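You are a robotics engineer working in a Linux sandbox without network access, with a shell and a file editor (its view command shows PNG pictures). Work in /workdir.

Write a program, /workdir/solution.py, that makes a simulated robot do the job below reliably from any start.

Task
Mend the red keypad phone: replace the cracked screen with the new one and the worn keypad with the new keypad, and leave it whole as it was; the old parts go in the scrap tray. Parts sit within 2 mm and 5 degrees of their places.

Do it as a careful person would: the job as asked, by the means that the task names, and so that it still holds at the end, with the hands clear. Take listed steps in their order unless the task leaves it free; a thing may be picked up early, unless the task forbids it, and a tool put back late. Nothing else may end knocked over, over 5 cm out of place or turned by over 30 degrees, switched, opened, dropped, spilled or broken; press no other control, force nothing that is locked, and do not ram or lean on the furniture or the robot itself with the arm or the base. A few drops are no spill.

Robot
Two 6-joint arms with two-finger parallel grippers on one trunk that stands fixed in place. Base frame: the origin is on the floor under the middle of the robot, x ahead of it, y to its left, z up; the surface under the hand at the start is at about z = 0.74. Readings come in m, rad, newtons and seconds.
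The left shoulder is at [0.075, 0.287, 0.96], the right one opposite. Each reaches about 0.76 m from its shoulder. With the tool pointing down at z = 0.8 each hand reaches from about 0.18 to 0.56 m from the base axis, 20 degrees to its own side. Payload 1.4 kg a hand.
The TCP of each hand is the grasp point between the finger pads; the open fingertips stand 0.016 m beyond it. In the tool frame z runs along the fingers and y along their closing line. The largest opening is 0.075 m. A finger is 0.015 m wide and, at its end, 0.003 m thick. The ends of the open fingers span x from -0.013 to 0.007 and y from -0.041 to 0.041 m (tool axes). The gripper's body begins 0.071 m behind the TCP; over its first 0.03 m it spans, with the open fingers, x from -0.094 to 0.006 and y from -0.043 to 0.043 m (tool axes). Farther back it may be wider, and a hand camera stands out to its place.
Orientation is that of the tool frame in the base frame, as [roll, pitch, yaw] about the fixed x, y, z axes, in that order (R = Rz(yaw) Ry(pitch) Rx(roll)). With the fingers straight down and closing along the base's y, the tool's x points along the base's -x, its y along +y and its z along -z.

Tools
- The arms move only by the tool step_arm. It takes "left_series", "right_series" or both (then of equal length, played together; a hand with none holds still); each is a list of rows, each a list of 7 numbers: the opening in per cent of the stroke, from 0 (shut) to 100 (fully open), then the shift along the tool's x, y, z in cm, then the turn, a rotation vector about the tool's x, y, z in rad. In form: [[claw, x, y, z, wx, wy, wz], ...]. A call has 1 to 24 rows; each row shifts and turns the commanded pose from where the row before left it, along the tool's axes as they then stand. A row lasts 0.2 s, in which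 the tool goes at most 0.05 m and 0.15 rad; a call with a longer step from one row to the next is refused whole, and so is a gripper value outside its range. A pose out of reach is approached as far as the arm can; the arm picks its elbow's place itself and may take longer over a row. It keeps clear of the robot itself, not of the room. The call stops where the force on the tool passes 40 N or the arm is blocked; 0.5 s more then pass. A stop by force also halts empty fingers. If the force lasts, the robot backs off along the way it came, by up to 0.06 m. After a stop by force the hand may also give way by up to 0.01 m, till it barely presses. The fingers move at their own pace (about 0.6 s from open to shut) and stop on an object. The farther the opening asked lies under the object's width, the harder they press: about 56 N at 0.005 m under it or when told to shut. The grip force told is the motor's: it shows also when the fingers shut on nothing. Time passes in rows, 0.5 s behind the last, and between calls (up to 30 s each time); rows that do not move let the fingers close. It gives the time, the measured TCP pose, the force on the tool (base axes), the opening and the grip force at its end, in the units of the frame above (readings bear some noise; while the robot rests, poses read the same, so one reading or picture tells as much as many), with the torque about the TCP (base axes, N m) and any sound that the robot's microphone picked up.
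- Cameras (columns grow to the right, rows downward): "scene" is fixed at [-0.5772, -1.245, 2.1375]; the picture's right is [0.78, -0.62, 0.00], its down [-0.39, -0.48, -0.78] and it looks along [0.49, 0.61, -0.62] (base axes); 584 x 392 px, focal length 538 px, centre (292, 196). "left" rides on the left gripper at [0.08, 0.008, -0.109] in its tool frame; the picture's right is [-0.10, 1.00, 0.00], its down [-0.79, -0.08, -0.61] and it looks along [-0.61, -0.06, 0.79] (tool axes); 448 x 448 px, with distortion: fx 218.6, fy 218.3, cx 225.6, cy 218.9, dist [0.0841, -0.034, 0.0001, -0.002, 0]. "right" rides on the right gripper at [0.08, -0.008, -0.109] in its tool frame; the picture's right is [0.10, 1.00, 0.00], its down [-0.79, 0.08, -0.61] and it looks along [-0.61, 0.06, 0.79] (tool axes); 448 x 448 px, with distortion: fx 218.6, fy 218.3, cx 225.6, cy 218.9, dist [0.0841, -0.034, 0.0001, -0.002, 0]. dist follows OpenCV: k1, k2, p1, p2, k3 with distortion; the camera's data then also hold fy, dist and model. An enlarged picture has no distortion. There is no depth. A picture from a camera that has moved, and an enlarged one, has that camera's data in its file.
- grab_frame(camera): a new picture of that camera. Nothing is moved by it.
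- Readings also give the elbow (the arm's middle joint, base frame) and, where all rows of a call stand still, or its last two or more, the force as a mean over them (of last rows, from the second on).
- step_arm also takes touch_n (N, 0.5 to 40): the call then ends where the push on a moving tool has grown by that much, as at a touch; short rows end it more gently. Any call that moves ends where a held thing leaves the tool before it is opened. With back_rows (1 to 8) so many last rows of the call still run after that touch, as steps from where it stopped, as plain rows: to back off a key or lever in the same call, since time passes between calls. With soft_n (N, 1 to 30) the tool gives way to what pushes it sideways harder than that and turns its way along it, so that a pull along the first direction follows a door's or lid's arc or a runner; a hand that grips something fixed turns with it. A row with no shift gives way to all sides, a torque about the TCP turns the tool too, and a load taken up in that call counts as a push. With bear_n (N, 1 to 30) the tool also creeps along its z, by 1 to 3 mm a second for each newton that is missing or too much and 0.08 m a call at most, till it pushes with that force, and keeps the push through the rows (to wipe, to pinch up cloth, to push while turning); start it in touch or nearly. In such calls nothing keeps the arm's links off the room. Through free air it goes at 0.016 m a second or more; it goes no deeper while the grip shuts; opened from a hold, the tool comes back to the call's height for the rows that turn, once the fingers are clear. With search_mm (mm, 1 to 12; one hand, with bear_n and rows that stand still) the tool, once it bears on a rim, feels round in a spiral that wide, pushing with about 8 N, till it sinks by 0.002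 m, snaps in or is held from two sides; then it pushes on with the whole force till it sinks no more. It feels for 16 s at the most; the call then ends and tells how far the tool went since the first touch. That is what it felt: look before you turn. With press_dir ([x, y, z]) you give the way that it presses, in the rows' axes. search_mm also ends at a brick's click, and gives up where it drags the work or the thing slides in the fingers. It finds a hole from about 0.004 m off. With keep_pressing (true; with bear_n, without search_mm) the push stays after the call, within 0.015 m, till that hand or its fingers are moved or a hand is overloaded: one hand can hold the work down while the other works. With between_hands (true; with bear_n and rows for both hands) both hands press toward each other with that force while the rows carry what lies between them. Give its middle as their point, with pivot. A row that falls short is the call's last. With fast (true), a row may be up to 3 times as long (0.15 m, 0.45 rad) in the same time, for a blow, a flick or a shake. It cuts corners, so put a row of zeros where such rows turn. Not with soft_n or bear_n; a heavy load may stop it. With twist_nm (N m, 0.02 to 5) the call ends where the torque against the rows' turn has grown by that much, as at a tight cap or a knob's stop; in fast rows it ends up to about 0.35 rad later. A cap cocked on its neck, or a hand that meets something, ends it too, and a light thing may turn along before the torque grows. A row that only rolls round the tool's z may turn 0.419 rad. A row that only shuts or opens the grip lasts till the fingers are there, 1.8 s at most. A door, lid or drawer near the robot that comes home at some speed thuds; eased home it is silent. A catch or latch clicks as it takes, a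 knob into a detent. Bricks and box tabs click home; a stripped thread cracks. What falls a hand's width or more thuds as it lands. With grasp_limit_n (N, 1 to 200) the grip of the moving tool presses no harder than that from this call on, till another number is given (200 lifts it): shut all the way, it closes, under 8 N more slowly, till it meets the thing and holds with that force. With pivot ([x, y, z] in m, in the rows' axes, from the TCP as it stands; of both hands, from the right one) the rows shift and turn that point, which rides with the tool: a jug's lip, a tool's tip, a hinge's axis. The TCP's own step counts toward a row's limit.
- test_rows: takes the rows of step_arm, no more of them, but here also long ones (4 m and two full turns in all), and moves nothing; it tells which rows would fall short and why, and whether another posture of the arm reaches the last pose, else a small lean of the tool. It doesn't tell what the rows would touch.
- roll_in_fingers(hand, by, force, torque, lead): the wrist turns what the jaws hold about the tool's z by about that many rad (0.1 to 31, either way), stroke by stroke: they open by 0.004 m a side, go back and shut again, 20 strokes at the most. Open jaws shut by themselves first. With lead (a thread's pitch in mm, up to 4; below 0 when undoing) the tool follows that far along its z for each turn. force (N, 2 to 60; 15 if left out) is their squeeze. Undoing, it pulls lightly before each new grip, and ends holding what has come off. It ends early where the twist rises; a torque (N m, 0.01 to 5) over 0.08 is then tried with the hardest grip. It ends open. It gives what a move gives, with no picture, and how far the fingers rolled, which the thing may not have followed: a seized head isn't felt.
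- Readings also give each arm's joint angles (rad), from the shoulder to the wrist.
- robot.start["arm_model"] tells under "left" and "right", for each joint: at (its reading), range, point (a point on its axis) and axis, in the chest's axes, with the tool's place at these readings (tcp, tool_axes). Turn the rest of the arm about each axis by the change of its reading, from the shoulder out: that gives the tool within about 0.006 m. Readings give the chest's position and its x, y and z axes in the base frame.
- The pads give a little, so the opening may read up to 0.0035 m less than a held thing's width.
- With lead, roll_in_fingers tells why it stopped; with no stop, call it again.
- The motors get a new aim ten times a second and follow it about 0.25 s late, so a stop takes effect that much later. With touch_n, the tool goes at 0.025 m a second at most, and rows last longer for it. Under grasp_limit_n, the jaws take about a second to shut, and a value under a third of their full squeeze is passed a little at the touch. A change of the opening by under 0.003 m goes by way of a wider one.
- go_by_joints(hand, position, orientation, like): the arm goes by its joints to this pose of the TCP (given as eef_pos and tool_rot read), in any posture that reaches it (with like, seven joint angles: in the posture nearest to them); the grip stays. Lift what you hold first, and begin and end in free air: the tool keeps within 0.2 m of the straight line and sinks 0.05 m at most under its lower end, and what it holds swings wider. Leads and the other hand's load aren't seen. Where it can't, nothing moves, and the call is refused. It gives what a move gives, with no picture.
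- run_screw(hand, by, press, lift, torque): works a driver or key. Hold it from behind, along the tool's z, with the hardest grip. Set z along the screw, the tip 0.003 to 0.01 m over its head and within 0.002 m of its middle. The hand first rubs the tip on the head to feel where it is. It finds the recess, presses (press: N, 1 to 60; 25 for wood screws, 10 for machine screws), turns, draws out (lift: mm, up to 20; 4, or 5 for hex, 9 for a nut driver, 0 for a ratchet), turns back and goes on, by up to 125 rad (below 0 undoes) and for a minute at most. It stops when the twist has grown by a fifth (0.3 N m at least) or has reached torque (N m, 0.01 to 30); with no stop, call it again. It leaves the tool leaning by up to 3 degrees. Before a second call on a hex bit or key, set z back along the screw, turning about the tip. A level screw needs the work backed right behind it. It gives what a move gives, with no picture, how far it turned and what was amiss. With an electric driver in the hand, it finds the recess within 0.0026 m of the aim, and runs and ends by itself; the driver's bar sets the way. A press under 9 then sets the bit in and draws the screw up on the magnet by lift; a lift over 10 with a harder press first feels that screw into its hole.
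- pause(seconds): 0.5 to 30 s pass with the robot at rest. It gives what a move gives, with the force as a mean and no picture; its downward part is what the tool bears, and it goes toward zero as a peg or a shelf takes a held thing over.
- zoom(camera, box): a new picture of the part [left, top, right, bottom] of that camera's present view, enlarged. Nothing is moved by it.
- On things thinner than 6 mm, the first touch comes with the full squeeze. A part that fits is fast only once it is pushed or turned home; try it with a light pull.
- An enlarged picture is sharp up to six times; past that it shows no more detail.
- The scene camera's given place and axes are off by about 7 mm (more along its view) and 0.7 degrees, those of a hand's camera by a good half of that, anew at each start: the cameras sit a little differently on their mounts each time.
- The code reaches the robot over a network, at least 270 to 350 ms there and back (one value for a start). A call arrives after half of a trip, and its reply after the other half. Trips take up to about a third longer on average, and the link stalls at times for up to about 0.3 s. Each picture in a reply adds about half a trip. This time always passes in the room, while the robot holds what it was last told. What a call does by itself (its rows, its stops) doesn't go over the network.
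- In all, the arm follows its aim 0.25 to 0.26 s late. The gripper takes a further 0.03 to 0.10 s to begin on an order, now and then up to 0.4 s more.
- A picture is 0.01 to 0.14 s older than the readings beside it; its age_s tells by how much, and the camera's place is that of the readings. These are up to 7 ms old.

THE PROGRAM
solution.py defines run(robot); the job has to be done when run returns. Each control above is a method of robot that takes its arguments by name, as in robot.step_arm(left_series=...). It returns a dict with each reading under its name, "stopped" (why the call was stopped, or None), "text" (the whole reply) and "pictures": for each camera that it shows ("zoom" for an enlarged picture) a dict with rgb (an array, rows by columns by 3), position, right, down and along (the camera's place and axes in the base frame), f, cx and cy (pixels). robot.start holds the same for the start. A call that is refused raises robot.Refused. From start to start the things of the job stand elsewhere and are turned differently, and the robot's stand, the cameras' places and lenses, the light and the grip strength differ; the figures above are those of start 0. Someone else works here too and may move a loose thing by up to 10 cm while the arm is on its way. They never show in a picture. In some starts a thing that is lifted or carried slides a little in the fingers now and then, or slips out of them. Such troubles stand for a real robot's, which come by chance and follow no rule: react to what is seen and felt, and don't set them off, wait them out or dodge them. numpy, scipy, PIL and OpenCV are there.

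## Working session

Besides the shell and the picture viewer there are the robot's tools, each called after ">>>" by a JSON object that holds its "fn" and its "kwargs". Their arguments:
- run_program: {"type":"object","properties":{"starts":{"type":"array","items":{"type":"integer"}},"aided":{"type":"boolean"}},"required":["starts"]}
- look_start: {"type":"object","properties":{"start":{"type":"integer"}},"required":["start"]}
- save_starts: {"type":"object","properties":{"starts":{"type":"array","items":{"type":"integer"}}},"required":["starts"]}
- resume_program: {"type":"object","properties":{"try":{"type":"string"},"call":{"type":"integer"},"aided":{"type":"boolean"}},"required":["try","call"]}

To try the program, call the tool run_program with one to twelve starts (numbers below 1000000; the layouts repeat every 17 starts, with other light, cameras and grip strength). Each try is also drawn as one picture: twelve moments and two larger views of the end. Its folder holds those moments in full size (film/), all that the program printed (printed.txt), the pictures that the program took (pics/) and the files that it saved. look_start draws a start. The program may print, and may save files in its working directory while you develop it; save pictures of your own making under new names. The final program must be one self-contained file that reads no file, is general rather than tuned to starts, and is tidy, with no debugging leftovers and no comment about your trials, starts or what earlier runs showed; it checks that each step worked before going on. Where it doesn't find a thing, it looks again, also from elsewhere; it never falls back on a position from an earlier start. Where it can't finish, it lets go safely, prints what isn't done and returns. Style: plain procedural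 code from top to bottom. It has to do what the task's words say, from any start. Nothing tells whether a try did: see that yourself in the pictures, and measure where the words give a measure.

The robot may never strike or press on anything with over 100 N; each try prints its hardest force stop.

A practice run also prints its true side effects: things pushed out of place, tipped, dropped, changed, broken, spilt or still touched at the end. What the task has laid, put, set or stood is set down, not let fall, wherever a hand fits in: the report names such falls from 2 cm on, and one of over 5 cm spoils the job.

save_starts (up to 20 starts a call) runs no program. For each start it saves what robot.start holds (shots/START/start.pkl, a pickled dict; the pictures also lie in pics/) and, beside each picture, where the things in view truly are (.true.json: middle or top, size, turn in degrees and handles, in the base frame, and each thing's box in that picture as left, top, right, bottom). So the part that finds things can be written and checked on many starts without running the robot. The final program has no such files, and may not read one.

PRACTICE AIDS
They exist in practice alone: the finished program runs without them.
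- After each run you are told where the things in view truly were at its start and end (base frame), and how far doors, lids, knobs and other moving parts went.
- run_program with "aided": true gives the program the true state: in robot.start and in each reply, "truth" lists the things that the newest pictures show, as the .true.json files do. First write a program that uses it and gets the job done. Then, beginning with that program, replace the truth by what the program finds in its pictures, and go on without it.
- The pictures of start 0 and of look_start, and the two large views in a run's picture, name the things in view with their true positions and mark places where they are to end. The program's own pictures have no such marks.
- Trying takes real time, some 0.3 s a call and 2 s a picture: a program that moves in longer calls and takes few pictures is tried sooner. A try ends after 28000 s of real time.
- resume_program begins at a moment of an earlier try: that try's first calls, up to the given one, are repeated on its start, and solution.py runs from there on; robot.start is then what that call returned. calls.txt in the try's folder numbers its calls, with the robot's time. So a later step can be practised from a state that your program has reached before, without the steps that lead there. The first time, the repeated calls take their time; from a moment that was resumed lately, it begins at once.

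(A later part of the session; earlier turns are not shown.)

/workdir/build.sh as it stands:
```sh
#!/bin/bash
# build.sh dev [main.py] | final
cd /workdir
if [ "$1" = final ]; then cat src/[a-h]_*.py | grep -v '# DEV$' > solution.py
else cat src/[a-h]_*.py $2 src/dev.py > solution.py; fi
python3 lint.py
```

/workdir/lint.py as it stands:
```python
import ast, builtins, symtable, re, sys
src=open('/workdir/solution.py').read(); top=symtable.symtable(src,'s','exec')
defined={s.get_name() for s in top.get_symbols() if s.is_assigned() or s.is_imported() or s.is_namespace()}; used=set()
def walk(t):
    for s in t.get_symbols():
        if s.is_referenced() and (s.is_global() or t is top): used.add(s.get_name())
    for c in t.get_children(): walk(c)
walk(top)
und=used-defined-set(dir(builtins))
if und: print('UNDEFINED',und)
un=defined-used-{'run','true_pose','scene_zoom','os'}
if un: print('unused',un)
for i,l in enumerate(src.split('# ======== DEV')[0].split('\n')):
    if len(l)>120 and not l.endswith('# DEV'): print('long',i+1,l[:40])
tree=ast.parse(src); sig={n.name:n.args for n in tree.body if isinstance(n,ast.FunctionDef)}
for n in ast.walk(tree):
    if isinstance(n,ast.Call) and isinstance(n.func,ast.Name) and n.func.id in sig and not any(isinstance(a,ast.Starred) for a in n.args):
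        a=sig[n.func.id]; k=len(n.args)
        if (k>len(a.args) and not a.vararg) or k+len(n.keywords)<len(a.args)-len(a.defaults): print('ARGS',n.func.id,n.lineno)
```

```bash
cd /workdir && cat src/g_steps.py src/h_run.py src/dev.py x3.py
```

```text
# ---------------------------------------------------------------- the steps of the repair

HOVER = 4.2 * MM  # a part is lined up this high over its seat


def park(job, name):
    locate(job, "tray")
    hand, place = take(job, name, resting_places(job, name))
    set_down(job, hand, place)


def slots(job, name):
    tray = locate(job, "tray")
    tray = job["places"]["tray"] = tray @ frame(yaw=np.pi * (tray[0, 0] < 0))
    return [tray @ frame(0.018 if name == "worn keypad" else -0.042, 0, 4 * MM, yaw * DEG)
            for yaw in (0, 180, 25, -25, 155, -155)]


def in_tray(job, name):
    place = locate(job, name)
    return (abs(apply(inv(locate(job, "tray")), place[:3, 3])) < (0.07, 0.055, 0.02)).all()


def scrap(job, name):
    if not holders(job) and in_tray(job, name):
        return
    hand, slot = take(job, name, slots(job, name))
    slot[:2, 3] = apply(job["places"]["tray"], (-0.045, 0, 0))[:2]  # from here the whole tray is in view
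    carry(job, hand, raised(slot, 0.036))
    sight(job, hand, "tray")
    hand, slot = take(job, name, slots(job, name))
    set_down(job, hand, slot)
    if not in_tray(job, name):
        raise RuntimeError("the %s does not lie in the tray" % name)


def steer(job, hand, seat):
    """Lines the held part up over its seat, such that lowering the shoulder alone takes it in."""
    tolerance = np.array([0.4 * MM, 0.4 * MM, 1.2 * MM, DEG, 1.3 * DEG, 0.6 * DEG])
    for _ in range(14):
        see_phone(job, hand)
        part = hand["tool"] @ hand["load"]
        sinking = rates_at(hand, part[:3, 3])[:, 1]
        miss = gap(raised(seat, 1.7 * MM), part)
        miss -= sinking * miss[2] / sinking[2]
        miss[2] = seat[2, 3] + HOVER - part[2, 3]
        say('   miss', miss * 1e3)  # DEV
        if (abs(miss) < tolerance).all():
            return (seat[2, 3] - 1.5 * MM - part[2, 3]) / sinking[2]
        miss[:2] += sinking[:2] * miss[2] / sinking[2]
        nudge(hand, miss, part[:3, 3], tolerance, sinking[:2] / sinking[2])
        check_hold(job, hand)
        tolerance *= 1.07
    raise RuntimeError("the %s does not line up with its seat" % hand["held"])


def settled(hand, part, seat):
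    """Distance is what a picture tells least surely: slides a part along the line of sight to the seat's level."""
    ray = part[:3, 3] - (hand["tool"] @ hand["mount"])[:3, 3]
    return frame(*ray * (seat[2, 3] - part[2, 3]) / ray[2]) @ part


def is_seated(hand, part, seat, slack):
    off = gap(settled(hand, part, seat), seat)
    off[2] = part[2, 3] - seat[2, 3]
    say('>>> seated?', off * 1e3, hand['heard'])  # DEV
    return (abs(off) / slack < [1.4 * MM, 1.2 * MM, 1.2 * MM, 1.6 * DEG, 1.6 * DEG, 2.5 * DEG]).all()


def lay_in(job, name):
    """Sets a part into its seat and lets go of it. Returns the hand that did it."""
    seat = seat_of(job, name)
    hand, _ = take(job, name, [seat])
    hand["heard"] = ""
    carry(job, hand, raised(seat, 0.016))
    see_phone(job, hand)
    move(hand, raised(seat, HOVER + MM) @ inv(hand["load"]), pace=0.008)
    check_hold(job, hand)
    drop = steer(job, hand, seat)
    DEV['verbose'] = True  # DEV
    follow(hand, [hand["angles"] + (0, share * drop, 0, 0, 0, 0) for share in (0.25, 0.5, 0.75, 1)], free=False)
    for wiggles in range(3):
        if wiggles:
            wiggle(hand, gap(seat, hand["tool"] @ hand["load"]))
        check_hold(job, hand)
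        see_phone(job, hand)
        if has_snapped(hand) or is_seated(hand, hand["tool"] @ hand["load"], seat, 1 + 0.4 * wiggles):
            let_go(job, hand, 0.016)
            return hand
    raise RuntimeError("the %s does not go into its seat" % name)


def inspect(job, hand, name):
    """Checks that a part that was let go of lies in its seat."""
    seat = seat_of(job, name)
    see_phone(job, hand, name)
    pose = sight(job, hand, name)
    if not is_seated(hand, pose, seat, 1.4 if name == "cover" else 1):
        raise RuntimeError("the %s does not sit right" % name)
    job["places"][name] = levelled(settled(hand, pose, seat), seat[2, 3])


def fit_in(job, name):
    hand = lay_in(job, name)
    inspect(job, hand, name)
    job["fitted"].add(name)
    for hand in job["hands"]:
        hand["heard"] = ""


def has_snapped(hand):
    return hand["heard"].rfind("snap") > hand["heard"].rfind("pop")


def push_home(job, hand):
    """Pushes the laid-on cover down with the fingertips, on the bar between its two windows."""
    spot = apply(seat_of(job, "cover"), np.array([3, 0, 8]) * MM) + (0, 0, TIP_RADIUS)
    set_grip(hand, 0.016)
    for height in (5 * MM, -2 * MM):
        see_phone(job, hand, "cover")
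        tip = apply(hand["tool"], tip_of(hand["tool"]))
        move(hand, raised(frame(*(spot - tip)) @ hand["tool"], height), pace=0.006, free=height > 0)
    for force in (12, 18, 26):
        see_phone(job, hand, "cover")
        miss = spot - apply(hand["tool"], tip_of(hand["tool"]))
        say('push', force, miss * 1e3)  # DEV
        if norm(miss) > 5 * MM:
            break
        press(hand, force)
        if has_snapped(hand):
            break
    move(hand, raised(hand["tool"], 0.016), pace=0.01, free=False)
    set_grip(hand, STROKE)


def close_up(job):
    """Lays the cover on and pushes till it clicks. Once it has clicked, it is not taken up again."""
    clicked = [hand for hand in job["hands"] if "snap" in hand["heard"]]
    hand = clicked[0] if clicked else lay_in(job, "cover")
    if hand["held"]:
        let_go(job, hand, 0.016)
    for _ in range(3):
        if not has_snapped(hand):
            inspect(job, hand, "cover")
            push_home(job, hand)
    if not has_snapped(hand):
        raise RuntimeError("the cover does not click on")
    inspect(job, hand, "cover")


def back_off(job):
    """After a mishap: the hands come up, and fingers that hold no part open first."""
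    for hand in job["hands"]:
        if not hand["held"] and hand["grip"] == 0:
            set_grip(hand, min(hand["opening"] + 0.01, STROKE))
        rise = CARRY_HEIGHT - tip_height(hand["tool"])
        if rise > -0.02:
            follow(hand, line(hand, hand["tool"], raised(hand["tool"], max(rise, 3 * MM)), hand["angles"], 0.012)[0])


def persist(job, step, *arguments):
    """Does a step, taking it up again after a mishap. Tells whether it got done."""
    for _ in range(8):
        try:
            DEV['verbose'] = False  # DEV
            step(job, *arguments)
            return True
        except (RuntimeError, job["hands"][0]["robot"].Refused) as mishap:
            print("Trying again:", mishap)
            DEV['verbose'] = False  # DEV
            back_off(job)
    return False


def clear_away(job):
    for hand in holders(job):
        check_hold(job, hand)
        lay_aside(job, hand)
    for hand in job["hands"]:
        withdraw(hand)


def run(robot):
    job = {"hands": [new_hand(robot, "left"), new_hand(robot, "right")],
           "places": {"vice": frame(0.42, -0.001, TABLE_Z)},
           "lost": {"vice", "tray", "new screen", "new keypad"},
           "fitted": {"cover", "worn keypad", "cracked screen"}}
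    steps = [("find the phone", survey),
             ("take the cover off", park, "cover"),
             ("scrap the worn keypad", scrap, "worn keypad"),
             ("scrap the cracked screen", scrap, "cracked screen"),
             ("fit the new screen", fit_in, "new screen"),
             ("fit the new keypad", fit_in, "new keypad"),
             ("click the cover on", close_up)]
    while steps and persist(job, *steps[0][1:]):
        print("Done:", steps.pop(0)[0])
    persist(job, clear_away)
    print("Not done: " + ", ".join(step[0] for step in steps) if steps else "The phone is mended.")

# ======== DEV ========
import pickle, time, traceback, os
np.set_printoptions(precision=1, suppress=True, linewidth=220)
DEV = dict(pics=[], fits=[], sends=[], nudges=[], n=0, truth={}, t=0, verbose=False)
def say(*a):
    with open('log.txt', 'a') as f: _print(f"[{DEV['n']} {DEV['t']:.0f}s]", *a, file=f)
_print = print
def print(*a):
    say('PRINT', *a)
    if a[0] != 'Done:': _print(*a)
_persist = persist
def persist(job, step, *a):
    DEV['tag'] = ' '.join((step.__name__,) + a); return _persist(job, step, *a)
REF = {}
def DEV_match(v): pass
def DEV_refine(pose, found, visible): REF[id(pose)] = (found > 0.5, visible)
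def DEV_fit(picture, model, pose, share, guess, prior):
    found, visible = REF[id(pose)]; REF.clear()
    picture.setdefault('fits', []).append(dict(model=model, pose=pose, share=share, found=found, visible=visible, guess=guess, prior=prior, eye=picture['eye'], solids=list(picture['solids'])))
def DEV_snap(hand, picture):
    picture.update(n=DEV['n'], side=hand['side'], tool=hand['tool'].copy(), opening=hand['opening'], truth=dict(DEV['truth']), tag=DEV.get('tag'), eye0=picture['eye'].copy())
    DEV['pics'].append(picture)
    for p in DEV['pics'][:-6]:
        if p['rgb'].dtype != np.uint8: p['rgb'] = p['rgb'].astype(np.uint8); p['free'] = p['free'].astype(np.uint8)
KNOWN = ('left', 'right', 'chest', 't:')
def DEV_send(hand, reply, rows):
    s = hand['side']
    DEV['sends'].append(dict(n=DEV['n'], side=s, aim=hand['aim'].copy(), angles=hand['angles'].copy(), tool=hand['tool'].copy(), F=reply[s + '_wrist_force'], op=hand['opening']))
    if DEV['verbose']: say('   send', s, rows, 'heel', apply(hand['tool'], HEEL) * 1e3, 'lag', (hand['aim'] - hand['angles']) * 1e3, 'F', reply[s + '_wrist_force'], 'op', hand['opening'], reply[s + '_grip_force'])
def DEV_follow(hand, way, aim, last, n, free):
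    DEV.setdefault('follows', []).append(dict(n=DEV['n'], side=hand['side'], way=way, aim=aim, goal=last, angles=hand['angles'].copy(), rows=n, free=free, held=hand['held']))
def DEV_nudge(hand, step, before):
    DEV['nudges'].append(dict(n=DEV['n'], side=hand['side'], step=step, got=hand['angles'] - before, lag=hand['aim'] - hand['angles']))
class Spy:
    def __init__(self, robot):
        self.robot = robot; self.start = robot.start; self.Refused = robot.Refused; self.note(robot.start)
    def note(self, r):
        DEV['t'] = r.get('t', DEV['t'])
        for t in r.get('truth') or []: DEV['truth'][t['name']] = t
    def __getattr__(self, name):
        def f(**kw):
            r = getattr(self.robot, name)(**kw); DEV['n'] += 1; self.note(r)
            extra = [l for l in r['text'].split('\n') if not l.startswith(KNOWN) and (name != 'zoom' or 'heard' in l)]
            if extra or r.get('stopped'): say('REPLY', name, extra, r.get('stopped'))
            return r
        return f
def true_pose(name):
    t = DEV['truth'][name]; return frame(t['centre'][0], t['centre'][1], t['foot_top_z'][0], (t['yaw'] + 90) * DEG)
def scene_zoom(robot, X, k=6):
    sc = DEV.setdefault('scene', robot.start['pictures'].get('scene'))
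    u = project(new_picture(sc, camera_pose(sc)), X); w, h = 292 / k, 196 / k
    u = np.clip(u, [w, h], [584 - w, 392 - h])
    robot.zoom(camera='scene', box=[float(v) for v in (u[0] - w, u[1] - h, u[0] + w, u[1] + h)])
_run = run
def run(robot):
    t0 = time.time(); c0 = time.process_time()
    try: _run(Spy(robot))
    except Exception as e: say(traceback.format_exc()); _print('EXC', repr(e))
    finally:
        for p in DEV['pics']: p['rgb'] = cv2.imencode('.png', p['rgb'].astype(np.uint8))[1]; p['free'] = cv2.imencode('.png', p['free'].astype(np.uint8))[1]
        DEV.pop('scene', None); pickle.dump(DEV, open('dev.pkl', 'wb'))
        say('real', round(time.time() - t0), 'cpu', round(time.process_time() - c0))

# ======== DEV ======== fault injection: let a part fall during its carry
_carry = carry
DROPPED = set()
def carry(job, hand, pose):
    tag = DEV['tag']; goal = pose @ inv(hand['load'])
    if tag not in DROPPED and norm(gap(goal, hand['tool'])[:2]) > 0.08:
        DROPPED.add(tag)
        rng = np.random.default_rng(int(abs(hand['angles']).sum() * 1e6))
        if rng.random() < 0.67:
            share = rng.uniform(0.0, 1.0)
            mid = moved(hand['tool'], gap(goal, hand['tool']) * share)
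            travel(hand, raised(mid, max(0, CARRY_HEIGHT - tip_height(mid))), CARRY_HEIGHT)
            set_grip(hand, hand['opening'] + 0.006); set_grip(hand, 0)
            print('INJECT', tag, (apply(inv(job['places']['vice']), (hand['tool'] @ hand['load'])[:3, 3]) * 1e3).round().tolist())
            check_hold(job, hand)
    _carry(job, hand, pose)
```

```bash
cd /workdir && ./build.sh dev && grep -c INJECT solution.py; cat odd sts; df -h . | tail -1; du -sh runs
```

```text
0
#!/bin/bash
# odd RUNPREFIX : unusual lines
for d in runs/$1*; do python3 - $d <<'PY'
import sys,re
for l in open(sys.argv[1]+'/log.txt'):
    l=re.sub(' +',' ',l.strip()); show=False
    m=re.search(r'\] (held|sight|phone) ?([a-z ]*) ([01]\.\d+) ',l)
    if m:
        v=[float(x) for x in re.findall(r'-?\d+\.\d*',l.split('[')[-1])]; s=float(m.group(3))
        if m.group(1)=='held' and (max(map(abs,v[3:]))>33 or max(map(abs,v[:3]))>1.7 or s<.85): show=True
        if m.group(1)=='sight' and s<.85: show=True
        if m.group(1)=='phone' and s<.66: show=True
    if 'Trying' in l or 'None' in l and 'look_around' in l or 'stopped' in l or 'REPLY' in l and 'heard' in l and not re.search(r"'heard: (pop|snap)'",l): show=True
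    if show: print(sys.argv[1][14:].ljust(5),l[:150])
PY
done
#!/bin/bash
python3 st.py "$@" | awk 'NF{k=$0; sub(/^[0-9]+\. *[0-9]+ +/,"",k); print substr(k,1,6) "|" $0}' | sort -s -t'|' -k1,1 | cut -d'|' -f2 | cut -c1-170
/dev/vda        252G  4.3G   77G   6% /
2.8G	runs
```

>>> {"fn": "run_program", "kwargs": {"starts": [100,101,102,103,104,105,106,107,108,109,110,111], "aided": false}}

```text
start 100: the program ran to its end; ended at 321 s after 180 calls; force stops 0; side effects: none; picture: runs/021_start100/film.png
truly, at the start (base frame, m): new screen middle [0.36, -0.285, 0.755], turned -98.0 degrees; new keypad middle [0.273, -0.273, 0.757], turned -98.0 degrees; keypad phone body middle [0.355, -0.04, 0.766], turned -90.0 degrees; red front cover middle [0.355, -0.04, 0.773], turned -90.0 degrees; cracked screen middle [0.38, -0.04, 0.772], turned -90.0 degrees; worn keypad middle [0.329, -0.04, 0.773], turned -90.0 degrees; mend scrap top [0.356, 0.276, 0.744], turned -120.0 degrees; spares board middle [0.313, -0.279, 0.746], turned -98.0 degrees; phone vice middle [0.355, -0.04, 0.753], turned -90.0 degrees; scrap tray middle [0.356, 0.276, 0.752], turned -120.0 degrees; leaflet middle [0.663, -0.064, 0.873], turned -89.0 degrees; orange cloth middle [0.619, -0.371, 0.757], its own corners [[0.601, -0.398, 0.741], [0.632, -0.461, 0.741], [0.639, -0.432, 0.767], [0.612, -0.385, 0.8]], 16% lying open
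truly, at the end (base frame, m): new screen middle [0.381, -0.04, 0.772], turned -90.0 degrees; new keypad middle [0.33, -0.04, 0.773], turned -90.0 degrees; keypad phone body middle [0.355, -0.04, 0.766], turned -90.0 degrees; red front cover middle [0.355, -0.04, 0.773], turned -91.0 degrees; cracked screen middle [0.319, 0.297, 0.746], turned -120.0 degrees; worn keypad middle [0.371, 0.265, 0.748], turned -120.0 degrees; mend scrap top [0.359, 0.28, 0.744], turned -120.0 degrees; spares board middle [0.313, -0.279, 0.746], turned -98.0 degrees; scrap tray middle [0.359, 0.28, 0.752], turned -120.0 degrees; phone vice middle [0.355, -0.04, 0.753], turned -90.0 degrees; green cloth middle [0.615, 0.288, 0.757], its own corners [[0.62, 0.396, 0.741], [0.656, 0.274, 0.748], [0.607, 0.235, 0.783], [0.536, 0.371, 0.741]], 35% lying open; orange cloth middle [0.619, -0.371, 0.757], its own corners [[0.601, -0.398, 0.741], [0.632, -0.461, 0.741], [0.639, -0.432, 0.767], [0.612, -0.385, 0.8]], 16% lying open
Trying again: the cover has moved
The phone is mended.

start 101: the program ran to its end; ended at 383 s after 239 calls; force stops 0; side effects: none; picture: runs/021_start101/film.png
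truly, at the start (base frame, m): new screen middle [0.521, -0.201, 0.755], turned -61.0 degrees; new keypad middle [0.445, -0.244, 0.757], turned -61.0 degrees; keypad phone body middle [0.455, 0.01, 0.766], turned -90.0 degrees; red front cover middle [0.455, 0.01, 0.773], turned -90.0 degrees; cracked screen middle [0.481, 0.01, 0.772], turned -90.0 degrees; worn keypad middle [0.43, 0.01, 0.773], turned -90.0 degrees; mend scrap top [0.45, 0.314, 0.744], turned -94.0 degrees; phone vice middle [0.455, 0.01, 0.753], turned -90.0 degrees; scrap tray middle [0.45, 0.314, 0.752], turned -94.0 degrees; spares board middle [0.48, -0.224, 0.746], turned -61.0 degrees
truly, at the end (base frame, m): new screen middle [0.48, 0.01, 0.772], turned -90.0 degrees; new keypad middle [0.43, 0.01, 0.773], turned -90.0 degrees; keypad phone body middle [0.455, 0.01, 0.766], turned -90.0 degrees; red front cover middle [0.455, 0.01, 0.773], turned -89.0 degrees; worn keypad middle [0.469, 0.318, 0.748], turned -94.0 degrees; mend scrap top [0.45, 0.318, 0.744], turned -95.0 degrees; scrap tray middle [0.45, 0.318, 0.752], turned -95.0 degrees; spares board middle [0.48, -0.224, 0.746], turned -61.0 degrees; phone vice middle [0.455, 0.01, 0.753], turned -90.0 degrees
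The phone is mended.

start 102: the program ran to its end; ended at 315 s after 189 calls; force stops 0; side effects: none; picture: runs/021_start102/film.png
truly, at the start (base frame, m): new screen middle [0.494, -0.19, 0.755], turned -90.0 degrees; new keypad middle [0.406, -0.189, 0.757], turned -90.0 degrees; keypad phone body middle [0.405, 0.01, 0.766], turned -90.0 degrees; red front cover middle [0.405, 0.01, 0.773], turned -90.0 degrees; cracked screen middle [0.431, 0.01, 0.772], turned -90.0 degrees; worn keypad middle [0.38, 0.01, 0.773], turned -90.0 degrees; mend scrap top [0.393, 0.292, 0.744], turned -67.0 degrees; phone vice middle [0.405, 0.01, 0.753], turned -90.0 degrees; scrap tray middle [0.393, 0.292, 0.752], turned -67.0 degrees; spares board middle [0.446, -0.189, 0.746], turned -90.0 degrees
truly, at the end (base frame, m): new screen middle [0.43, 0.01, 0.772], turned -90.0 degrees; new keypad middle [0.379, 0.01, 0.773], turned -90.0 degrees; keypad phone body middle [0.405, 0.01, 0.766], turned -90.0 degrees; red front cover middle [0.405, 0.01, 0.773], turned -90.0 degrees; cracked screen middle [0.353, 0.276, 0.746], turned -67.0 degrees; worn keypad middle [0.407, 0.3, 0.748], turned -67.0 degrees; mend scrap top [0.393, 0.292, 0.744], turned -67.0 degrees; scrap tray middle [0.393, 0.292, 0.752], turned -67.0 degrees; spares board middle [0.446, -0.189, 0.746], turned -90.0 degrees; phone vice middle [0.405, 0.01, 0.753], turned -90.0 degrees; green cloth middle [0.665, 0.338, 0.757], its own corners [[0.67, 0.446, 0.741], [0.706, 0.324, 0.748], [0.657, 0.285, 0.783], [0.586, 0.421, 0.741]], 35% lying open; orange cloth middle [0.669, -0.321, 0.757], its own corners [[0.651, -0.348, 0.741], [0.682, -0.411, 0.741], [0.689, -0.382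, 0.767], [0.662, -0.335, 0.8]], 16% lying open
The phone is mended.

start 103: the program ran to its end; ended at 354 s after 210 calls; force stops 0; side effects: none; picture: runs/021_start103/film.png
truly, at the start (base frame, m): new screen middle [0.537, -0.276, 0.755], turned -102.0 degrees; new keypad middle [0.451, -0.258, 0.757], turned -102.0 degrees; keypad phone body middle [0.455, -0.04, 0.766], turned -90.0 degrees; red front cover middle [0.455, -0.04, 0.773], turned -90.0 degrees; cracked screen middle [0.48, -0.04, 0.772], turned -90.0 degrees; worn keypad middle [0.429, -0.04, 0.773], turned -90.0 degrees; mend scrap top [0.448, 0.254, 0.744], turned -81.0 degrees; phone vice middle [0.455, -0.04, 0.753], turned -90.0 degrees; scrap tray middle [0.448, 0.254, 0.752], turned -81.0 degrees; spares board middle [0.49, -0.266, 0.746], turned -102.0 degrees
truly, at the end (base frame, m): new screen middle [0.481, -0.04, 0.772], turned -90.0 degrees; new keypad middle [0.43, -0.04, 0.773], turned -90.0 degrees; keypad phone body middle [0.455, -0.04, 0.766], turned -90.0 degrees; red front cover middle [0.455, -0.04, 0.773], turned -89.0 degrees; cracked screen middle [0.408, 0.247, 0.746], turned -81.0 degrees; worn keypad middle [0.468, 0.261, 0.748], turned -81.0 degrees; mend scrap top [0.448, 0.254, 0.744], turned -81.0 degrees; scrap tray middle [0.448, 0.254, 0.752], turned -81.0 degrees; spares board middle [0.49, -0.266, 0.746], turned -102.0 degrees; phone vice middle [0.455, -0.04, 0.753], turned -90.0 degrees
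The phone is mended.

start 104: the program ran to its end; ended at 350 s after 203 calls; force stops 0; side effects: none; picture: runs/021_start104/film.png
truly, at the start (base frame, m): new screen middle [0.462, -0.196, 0.755], turned -59.0 degrees; new keypad middle [0.386, -0.242, 0.757], turned -59.0 degrees; keypad phone body middle [0.455, 0.01, 0.766], turned -90.0 degrees; red front cover middle [0.455, 0.01, 0.773], turned -90.0 degrees; cracked screen middle [0.481, 0.01, 0.772], turned -90.0 degrees; worn keypad middle [0.43, 0.01, 0.773], turned -90.0 degrees; mend scrap top [0.457, 0.285, 0.744], turned -81.0 degrees; spares board middle [0.421, -0.221, 0.746], turned -59.0 degrees; phone vice middle [0.455, 0.01, 0.753], turned -90.0 degrees; scrap tray middle [0.457, 0.285, 0.752], turned -81.0 degrees; leaflet middle [0.695, -0.007, 0.873], turned -88.0 degrees
truly, at the end (base frame, m): new screen middle [0.48, 0.01, 0.772], turned -90.0 degrees; new keypad middle [0.429, 0.01, 0.774], turned -90.0 degrees; keypad phone body middle [0.455, 0.01, 0.766], turned -90.0 degrees; red front cover middle [0.455, 0.01, 0.773], turned -90.0 degrees; cracked screen middle [0.418, 0.279, 0.746], turned -81.0 degrees; worn keypad middle [0.476, 0.288, 0.748], turned -81.0 degrees; mend scrap top [0.457, 0.285, 0.744], turned -81.0 degrees; spares board middle [0.421, -0.221, 0.746], turned -59.0 degrees; scrap tray middle [0.457, 0.285, 0.752], turned -81.0 degrees; phone vice middle [0.455, 0.01, 0.753], turned -90.0 degrees
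Trying again: the new keypad does not go into its seat
The phone is mended.

start 105: the program ran to its end; ended at 341 s after 197 calls; force stops 0; side effects: none; picture: runs/021_start105/film.png
truly, at the start (base frame, m): new screen middle [0.436, -0.145, 0.755], turned -77.0 degrees; new keypad middle [0.35, -0.165, 0.757], turned -77.0 degrees; keypad phone body middle [0.355, 0.06, 0.766], turned -90.0 degrees; red front cover middle [0.355, 0.06, 0.773], turned -90.0 degrees; cracked screen middle [0.381, 0.06, 0.772], turned -90.0 degrees; worn keypad middle [0.33, 0.06, 0.773], turned -90.0 degrees; mend scrap top [0.342, 0.339, 0.744], turned -72.0 degrees; scrap tray middle [0.342, 0.339, 0.752], turned -72.0 degrees; phone vice middle [0.355, 0.06, 0.753], turned -90.0 degrees; spares board middle [0.389, -0.156, 0.746], turned -77.0 degrees; green cloth middle [0.615, 0.388, 0.757], its own corners [[0.62, 0.496, 0.741], [0.656, 0.374, 0.748], [0.607, 0.335, 0.783], [0.536, 0.471, 0.741]], 35% lying open; leaflet middle [0.668, 0.022, 0.873], turned -93.0 degrees
truly, at the end (base frame, m): new screen middle [0.38, 0.06, 0.772], turned -90.0 degrees; new keypad middle [0.33, 0.06, 0.773], turned -90.0 degrees; keypad phone body middle [0.355, 0.06, 0.766], turned -90.0 degrees; red front cover middle [0.355, 0.06, 0.773], turned -90.0 degrees; cracked screen middle [0.303, 0.329, 0.746], turned -71.0 degrees; worn keypad middle [0.36, 0.344, 0.748], turned -72.0 degrees; mend scrap top [0.342, 0.339, 0.744], turned -72.0 degrees; scrap tray middle [0.342, 0.339, 0.752], turned -72.0 degrees; spares board middle [0.389, -0.156, 0.746], turned -77.0 degrees; phone vice middle [0.355, 0.06, 0.753], turned -90.0 degrees; green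 cloth middle [0.615, 0.388, 0.757], its own corners [[0.62, 0.496, 0.741], [0.656, 0.374, 0.748], [0.607, 0.335, 0.783], [0.536, 0.471, 0.741]], 35% lying open; orange cloth middle [0.619, -0.271, 0.757], its own corners [[0.602, -0.298, 0.741], [0.632, -0.361, 0.741], [0.639, -0.332, 0.767], [0.612, -0.285, 0.8]], 16% lying open
The phone is mended.

start 106: the program ran to its end; ended at 335 s after 203 calls; force stops 0; side effects: none; picture: runs/021_start106/film.png
truly, at the start (base frame, m): new screen middle [0.39, -0.216, 0.755], turned -106.0 degrees; new keypad middle [0.306, -0.192, 0.757], turned -106.0 degrees; keypad phone body middle [0.355, 0.01, 0.766], turned -90.0 degrees; red front cover middle [0.355, 0.01, 0.773], turned -90.0 degrees; cracked screen middle [0.381, 0.01, 0.772], turned -90.0 degrees; worn keypad middle [0.33, 0.01, 0.773], turned -90.0 degrees; mend scrap top [0.355, 0.328, 0.744], turned -114.0 degrees; phone vice middle [0.355, 0.01, 0.753], turned -90.0 degrees; spares board middle [0.344, -0.203, 0.746], turned -106.0 degrees; scrap tray middle [0.355, 0.328, 0.752], turned -114.0 degrees; green cloth middle [0.615, 0.338, 0.757], its own corners [[0.62, 0.446, 0.741], [0.656, 0.324, 0.748], [0.607, 0.285, 0.783], [0.536, 0.421, 0.741]], 35% lying open; orange cloth middle [0.619, -0.321, 0.757], its own corners [[0.601, -0.348, 0.741], [0.632, -0.411, 0.741], [0.639, -0.382, 0.767], [0.612, -0.335, 0.8]], 16% lying open; leaflet middle [0.709, -0.01, 0.873], turned -93.0 degrees
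truly, at the end (base frame, m): new screen middle [0.38, 0.01, 0.772], turned -90.0 degrees; new keypad middle [0.33, 0.01, 0.773], turned -90.0 degrees; keypad phone body middle [0.355, 0.01, 0.766], turned -90.0 degrees; red front cover middle [0.355, 0.01, 0.773], turned -90.0 degrees; cracked screen middle [0.314, 0.347, 0.746], turned -114.0 degrees; worn keypad middle [0.37, 0.326, 0.748], turned -115.0 degrees; mend scrap top [0.355, 0.328, 0.744], turned -114.0 degrees; scrap tray middle [0.355, 0.328, 0.752], turned -114.0 degrees; spares board middle [0.344, -0.203, 0.746], turned -106.0 degrees; phone vice middle [0.355, 0.01, 0.753], turned -90.0 degrees; green cloth middle [0.615, 0.338, 0.757], its own corners [[0.62, 0.446, 0.741], [0.656, 0.324, 0.748], [0.607, 0.285, 0.783], [0.536, 0.421, 0.741]], 35% lying open; orange cloth middle [0.619, -0.321, 0.757], its own corners [[0.601, -0.348, 0.741], [0.632, -0.411, 0.741], [0.639, -0.382, 0.767], [0.612, -0.335, 0.8]], 16% lying open
The phone is mended.

start 107: the program ran to its end; ended at 300 s after 166 calls; force stops 0; side effects: none; picture: runs/021_start107/film.png
truly, at the start (base frame, m): new screen middle [0.344, -0.306, 0.755], turned -124.0 degrees; new keypad middle [0.271, -0.257, 0.757], turned -124.0 degrees; keypad phone body middle [0.355, -0.04, 0.766], turned -90.0 degrees; red front cover middle [0.355, -0.04, 0.773], turned -90.0 degrees; cracked screen middle [0.38, -0.04, 0.772], turned -90.0 degrees; worn keypad middle [0.329, -0.04, 0.773], turned -90.0 degrees; mend scrap top [0.36, 0.25, 0.744], turned -110.0 degrees; spares board middle [0.304, -0.279, 0.746], turned -124.0 degrees; phone vice middle [0.355, -0.04, 0.753], turned -90.0 degrees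; scrap tray middle [0.36, 0.25, 0.752], turned -110.0 degrees; leaflet middle [0.626, -0.052, 0.873], turned -100.0 degrees; orange cloth middle [0.619, -0.371, 0.757], its own corners [[0.601, -0.398, 0.741], [0.632, -0.461, 0.741], [0.639, -0.432, 0.767], [0.612, -0.385, 0.8]], 16% lying open
truly, at the end (base frame, m): new screen middle [0.38, -0.04, 0.772], turned -90.0 degrees; new keypad middle [0.329, -0.04, 0.773], turned -90.0 degrees; keypad phone body middle [0.355, -0.04, 0.766], turned -90.0 degrees; red front cover middle [0.355, -0.04, 0.773], turned -90.0 degrees; cracked screen middle [0.319, 0.266, 0.746], turned -111.0 degrees; worn keypad middle [0.377, 0.248, 0.748], turned -110.0 degrees; mend scrap top [0.36, 0.25, 0.744], turned -110.0 degrees; spares board middle [0.304, -0.279, 0.746], turned -124.0 degrees; scrap tray middle [0.36, 0.25, 0.752], turned -110.0 degrees; phone vice middle [0.355, -0.04, 0.753], turned -90.0 degrees; green cloth middle [0.615, 0.288, 0.757], its own corners [[0.62, 0.396, 0.741], [0.656, 0.274, 0.748], [0.607, 0.235, 0.783], [0.536, 0.371, 0.741]], 35% lying open; orange cloth middle [0.619, -0.371, 0.757], its own corners [[0.601, -0.398, 0.741], [0.632, -0.461, 0.741], [0.639, -0.432, 0.767], [0.612, -0.385, 0.8]], 16% lying open
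The phone is mended.

start 108: the program ran to its end; ended at 275 s after 160 calls; force stops 0; side effects: none; picture: runs/021_start108/film.png
truly, at the start (base frame, m): new screen middle [0.402, -0.228, 0.755], turned -106.0 degrees; new keypad middle [0.318, -0.203, 0.757], turned -106.0 degrees; keypad phone body middle [0.355, 0.01, 0.766], turned -90.0 degrees; red front cover middle [0.355, 0.01, 0.773], turned -90.0 degrees; cracked screen middle [0.381, 0.01, 0.772], turned -90.0 degrees; worn keypad middle [0.33, 0.01, 0.773], turned -90.0 degrees; mend scrap top [0.346, 0.322, 0.744], turned -106.0 degrees; spares board middle [0.356, -0.214, 0.746], turned -106.0 degrees; phone vice middle [0.355, 0.01, 0.753], turned -90.0 degrees; scrap tray middle [0.346, 0.322, 0.752], turned -106.0 degrees; leaflet middle [0.67, -0.014, 0.873], turned -94.0 degrees; orange cloth middle [0.619, -0.321, 0.757], its own corners [[0.601, -0.348, 0.741], [0.632, -0.411, 0.741], [0.639, -0.382, 0.767], [0.612, -0.335, 0.8]], 16% lying open; green cloth middle [0.615, 0.338, 0.757], its own corners [[0.62, 0.446, 0.741], [0.656, 0.324, 0.748], [0.607, 0.285, 0.783], [0.536, 0.421, 0.741]], 35% lying open
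truly, at the end (base frame, m): new screen middle [0.38, 0.01, 0.772], turned -90.0 degrees; new keypad middle [0.329, 0.01, 0.773], turned -90.0 degrees; keypad phone body middle [0.355, 0.01, 0.766], turned -90.0 degrees; red front cover middle [0.355, 0.01, 0.773], turned -90.0 degrees; cracked screen middle [0.306, 0.342, 0.746], turned -106.0 degrees; worn keypad middle [0.362, 0.325, 0.748], turned -106.0 degrees; mend scrap top [0.347, 0.327, 0.744], turned -107.0 degrees; scrap tray middle [0.347, 0.327, 0.752], turned -107.0 degrees; spares board middle [0.356, -0.214, 0.746], turned -106.0 degrees; phone vice middle [0.355, 0.01, 0.753], turned -90.0 degrees; green cloth middle [0.615, 0.338, 0.757], its own corners [[0.62, 0.446, 0.741], [0.656, 0.324, 0.748], [0.607, 0.285, 0.783], [0.536, 0.421, 0.741]], 35% lying open; orange cloth middle [0.619, -0.321, 0.757], its own corners [[0.601, -0.348, 0.741], [0.632, -0.411, 0.741], [0.639, -0.382, 0.767], [0.612, -0.335, 0.8]], 16% lying open
The phone is mended.

start 109: the program ran to its end; ended at 327 s after 191 calls; force stops 0; side effects: none; picture: runs/021_start109/film.png
truly, at the start (base frame, m): new screen middle [0.443, -0.276, 0.755], turned -76.0 degrees; new keypad middle [0.358, -0.298, 0.757], turned -76.0 degrees; keypad phone body middle [0.455, -0.04, 0.766], turned -90.0 degrees; red front cover middle [0.455, -0.04, 0.773], turned -90.0 degrees; cracked screen middle [0.48, -0.04, 0.772], turned -90.0 degrees; worn keypad middle [0.429, -0.04, 0.773], turned -90.0 degrees; mend scrap top [0.454, 0.24, 0.744], turned -98.0 degrees; phone vice middle [0.455, -0.04, 0.753], turned -90.0 degrees; scrap tray middle [0.454, 0.24, 0.752], turned -98.0 degrees; spares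 board middle [0.396, -0.288, 0.746], turned -76.0 degrees; leaflet middle [0.739, -0.044, 0.873], turned -101.0 degrees
truly, at the end (base frame, m): new screen middle [0.48, -0.04, 0.772], turned -90.0 degrees; new keypad middle [0.429, -0.04, 0.774], turned -90.0 degrees; keypad phone body middle [0.455, -0.04, 0.766], turned -90.0 degrees; red front cover middle [0.455, -0.04, 0.773], turned -90.0 degrees; cracked screen middle [0.412, 0.244, 0.746], turned -98.0 degrees; worn keypad middle [0.472, 0.239, 0.748], turned -98.0 degrees; mend scrap top [0.454, 0.239, 0.744], turned -98.0 degrees; spares board middle [0.396, -0.288, 0.746], turned -76.0 degrees; scrap tray middle [0.454, 0.239, 0.752], turned -98.0 degrees; phone vice middle [0.455, -0.04, 0.753], turned -90.0 degrees
The phone is mended.

start 110: the program ran to its end; ended at 349 s after 208 calls; force stops 0; side effects: none; picture: runs/021_start110/film.png
truly, at the start (base frame, m): new screen middle [0.563, -0.121, 0.755], turned -97.0 degrees; new keypad middle [0.476, -0.11, 0.757], turned -97.0 degrees; keypad phone body middle [0.505, 0.06, 0.766], turned -90.0 degrees; red front cover middle [0.505, 0.06, 0.773], turned -90.0 degrees; cracked screen middle [0.531, 0.06, 0.772], turned -90.0 degrees; worn keypad middle [0.48, 0.06, 0.773], turned -90.0 degrees; mend scrap top [0.497, 0.365, 0.744], turned -69.0 degrees; scrap tray middle [0.497, 0.365, 0.752], turned -69.0 degrees; phone vice middle [0.505, 0.06, 0.753], turned -90.0 degrees; spares board middle [0.515, -0.115, 0.746], turned -97.0 degrees
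truly, at the end (base frame, m): new screen middle [0.53, 0.06, 0.772], turned -90.0 degrees; new keypad middle [0.479, 0.06, 0.773], turned -90.0 degrees; keypad phone body middle [0.505, 0.06, 0.766], turned -90.0 degrees; red front cover middle [0.505, 0.06, 0.773], turned -90.0 degrees; cracked screen middle [0.46, 0.347, 0.746], turned -68.0 degrees; worn keypad middle [0.515, 0.369, 0.748], turned -68.0 degrees; mend scrap top [0.5, 0.36, 0.744], turned -68.0 degrees; scrap tray middle [0.5, 0.36, 0.752], turned -68.0 degrees; spares board middle [0.515, -0.115, 0.746], turned -97.0 degrees; phone vice middle [0.505, 0.06, 0.753], turned -90.0 degrees
The phone is mended.

start 111: the program ran to its end; ended at 319 s after 190 calls; force stops 0; side effects: none; picture: runs/021_start111/film.png
truly, at the start (base frame, m): new screen middle [0.491, -0.116, 0.755], turned -123.0 degrees; new keypad middle [0.417, -0.069, 0.757], turned -123.0 degrees; keypad phone body middle [0.405, 0.11, 0.766], turned -90.0 degrees; red front cover middle [0.405, 0.11, 0.773], turned -90.0 degrees; cracked screen middle [0.431, 0.11, 0.772], turned -90.0 degrees; worn keypad middle [0.38, 0.11, 0.773], turned -90.0 degrees; mend scrap top [0.398, 0.364, 0.744], turned -93.0 degrees; phone vice middle [0.405, 0.11, 0.753], turned -90.0 degrees; scrap tray middle [0.398, 0.364, 0.752], turned -93.0 degrees; spares board middle [0.45, -0.09, 0.746], turned -123.0 degrees; leaflet middle [0.714, 0.091, 0.873], turned -98.0 degrees
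truly, at the end (base frame, m): new screen middle [0.431, 0.11, 0.772], turned -90.0 degrees; new keypad middle [0.379, 0.11, 0.773], turned -90.0 degrees; keypad phone body middle [0.405, 0.11, 0.766], turned -90.0 degrees; red front cover middle [0.405, 0.11, 0.773], turned -90.0 degrees; cracked screen middle [0.358, 0.367, 0.746], turned -93.0 degrees; worn keypad middle [0.419, 0.368, 0.748], turned -93.0 degrees; mend scrap top [0.398, 0.364, 0.744], turned -93.0 degrees; scrap tray middle [0.398, 0.364, 0.752], turned -93.0 degrees; phone vice middle [0.405, 0.11, 0.753], turned -90.0 degrees; spares board middle [0.45, -0.09, 0.746], turned -123.0 degrees; orange cloth middle [0.669, -0.221, 0.757], its own corners [[0.652, -0.248, 0.741], [0.682, -0.311, 0.741], [0.689, -0.282, 0.767], [0.662, -0.235, 0.8]], 16% lying open; green cloth middle [0.665, 0.438, 0.757], its own corners [[0.67, 0.546, 0.741], [0.706, 0.424, 0.748], [0.657, 0.385, 0.783], [0.586, 0.521, 0.741]], 35% lying open
Trying again: the phone cannot be made out
Trying again: the phone cannot be made out
The phone is mended.
```

```bash
cd /workdir && cp -r src good021 && ./odd 021; grep -h "cracked" runs/021_start101/log.txt | tail -4
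```

```text
100   [114 214s] phone 0.6 [ 0.4 -0.9 0.1 -10.5 -9.4 1.7]
100   [117 218s] phone 0.63 [ 0.1 0.4 -0.7 0.6 10.1 -1.6]
100   [120 222s] phone 0.6 [-0.1 -0.3 -0. -8.5 -1.7 -1.3]
100   [130 245s] sight cover 0.0 [0. 0. 0. 0. 0. 0.]
100   [131 245s] sight cover 0.08 [ -4.4 30.2 0.3 -0. -17.3 209.1]
100   [133 245s] PRINT Trying again: the cover has moved
104   [151 269s] PRINT Trying again: the new keypad does not go into its seat
105   [84 168s] held new screen 1.0 [ 0.4 -1.2 0.5 -36. -8. 0. ]
106   [143 243s] phone 0.63 [-3. 3. -1.1 -1.5 10.6 1.3]
109   [91 171s] held new screen 1.0 [ 0.5 -1.4 0.7 -39. -11.5 0.3]
109   [115 203s] look_around new keypad right [ 456.2 -255.4 740. ] 0.1545 None
110   [79 159s] held new screen 1.0 [-0.1 0.6 0.7 36.2 -2.2 -0.6]
111   [79 156s] sight new screen 0.3 [-9.6 -7.2 -2. 23.8 6.3 44.5]
111   [100 185s] phone 0.44 [ 0.2 0.1 2.9 -3. -4.2 9.4]
111   [100 185s] PRINT Trying again: the phone cannot be made out
111   [104 190s] phone 0.44 [ 3. -0.3 2.7 -40.1 0.1 9.3]
111   [104 190s] PRINT Trying again: the phone cannot be made out
111   [123 214s] phone 0.62 [ 0.6 -0.9 1. -6. -4.9 -0.7]
111   [124 214s] sight new screen 0.37 [ 6.4 0.5 -0.3 -82.3 0.1 -63.9]
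111   [125 214s] sight new screen 0.44 [ 7.8 0.5 -0.6 -76.3 -52.6 -66.3]
[89 157s] held cracked screen 1.0 [-0.  -0.  -0.  -0.5  0.  -0.3]
[90 161s] set down cracked screen [ 1.2  1.1 -0.8  0.5  0.3  0.1]
[93 165s] sight cracked screen 1.0 [ 0.8  4.7  1.   4.6  1.6 -0.9]
[93 165s] PRINT Done: scrap the cracked screen
```

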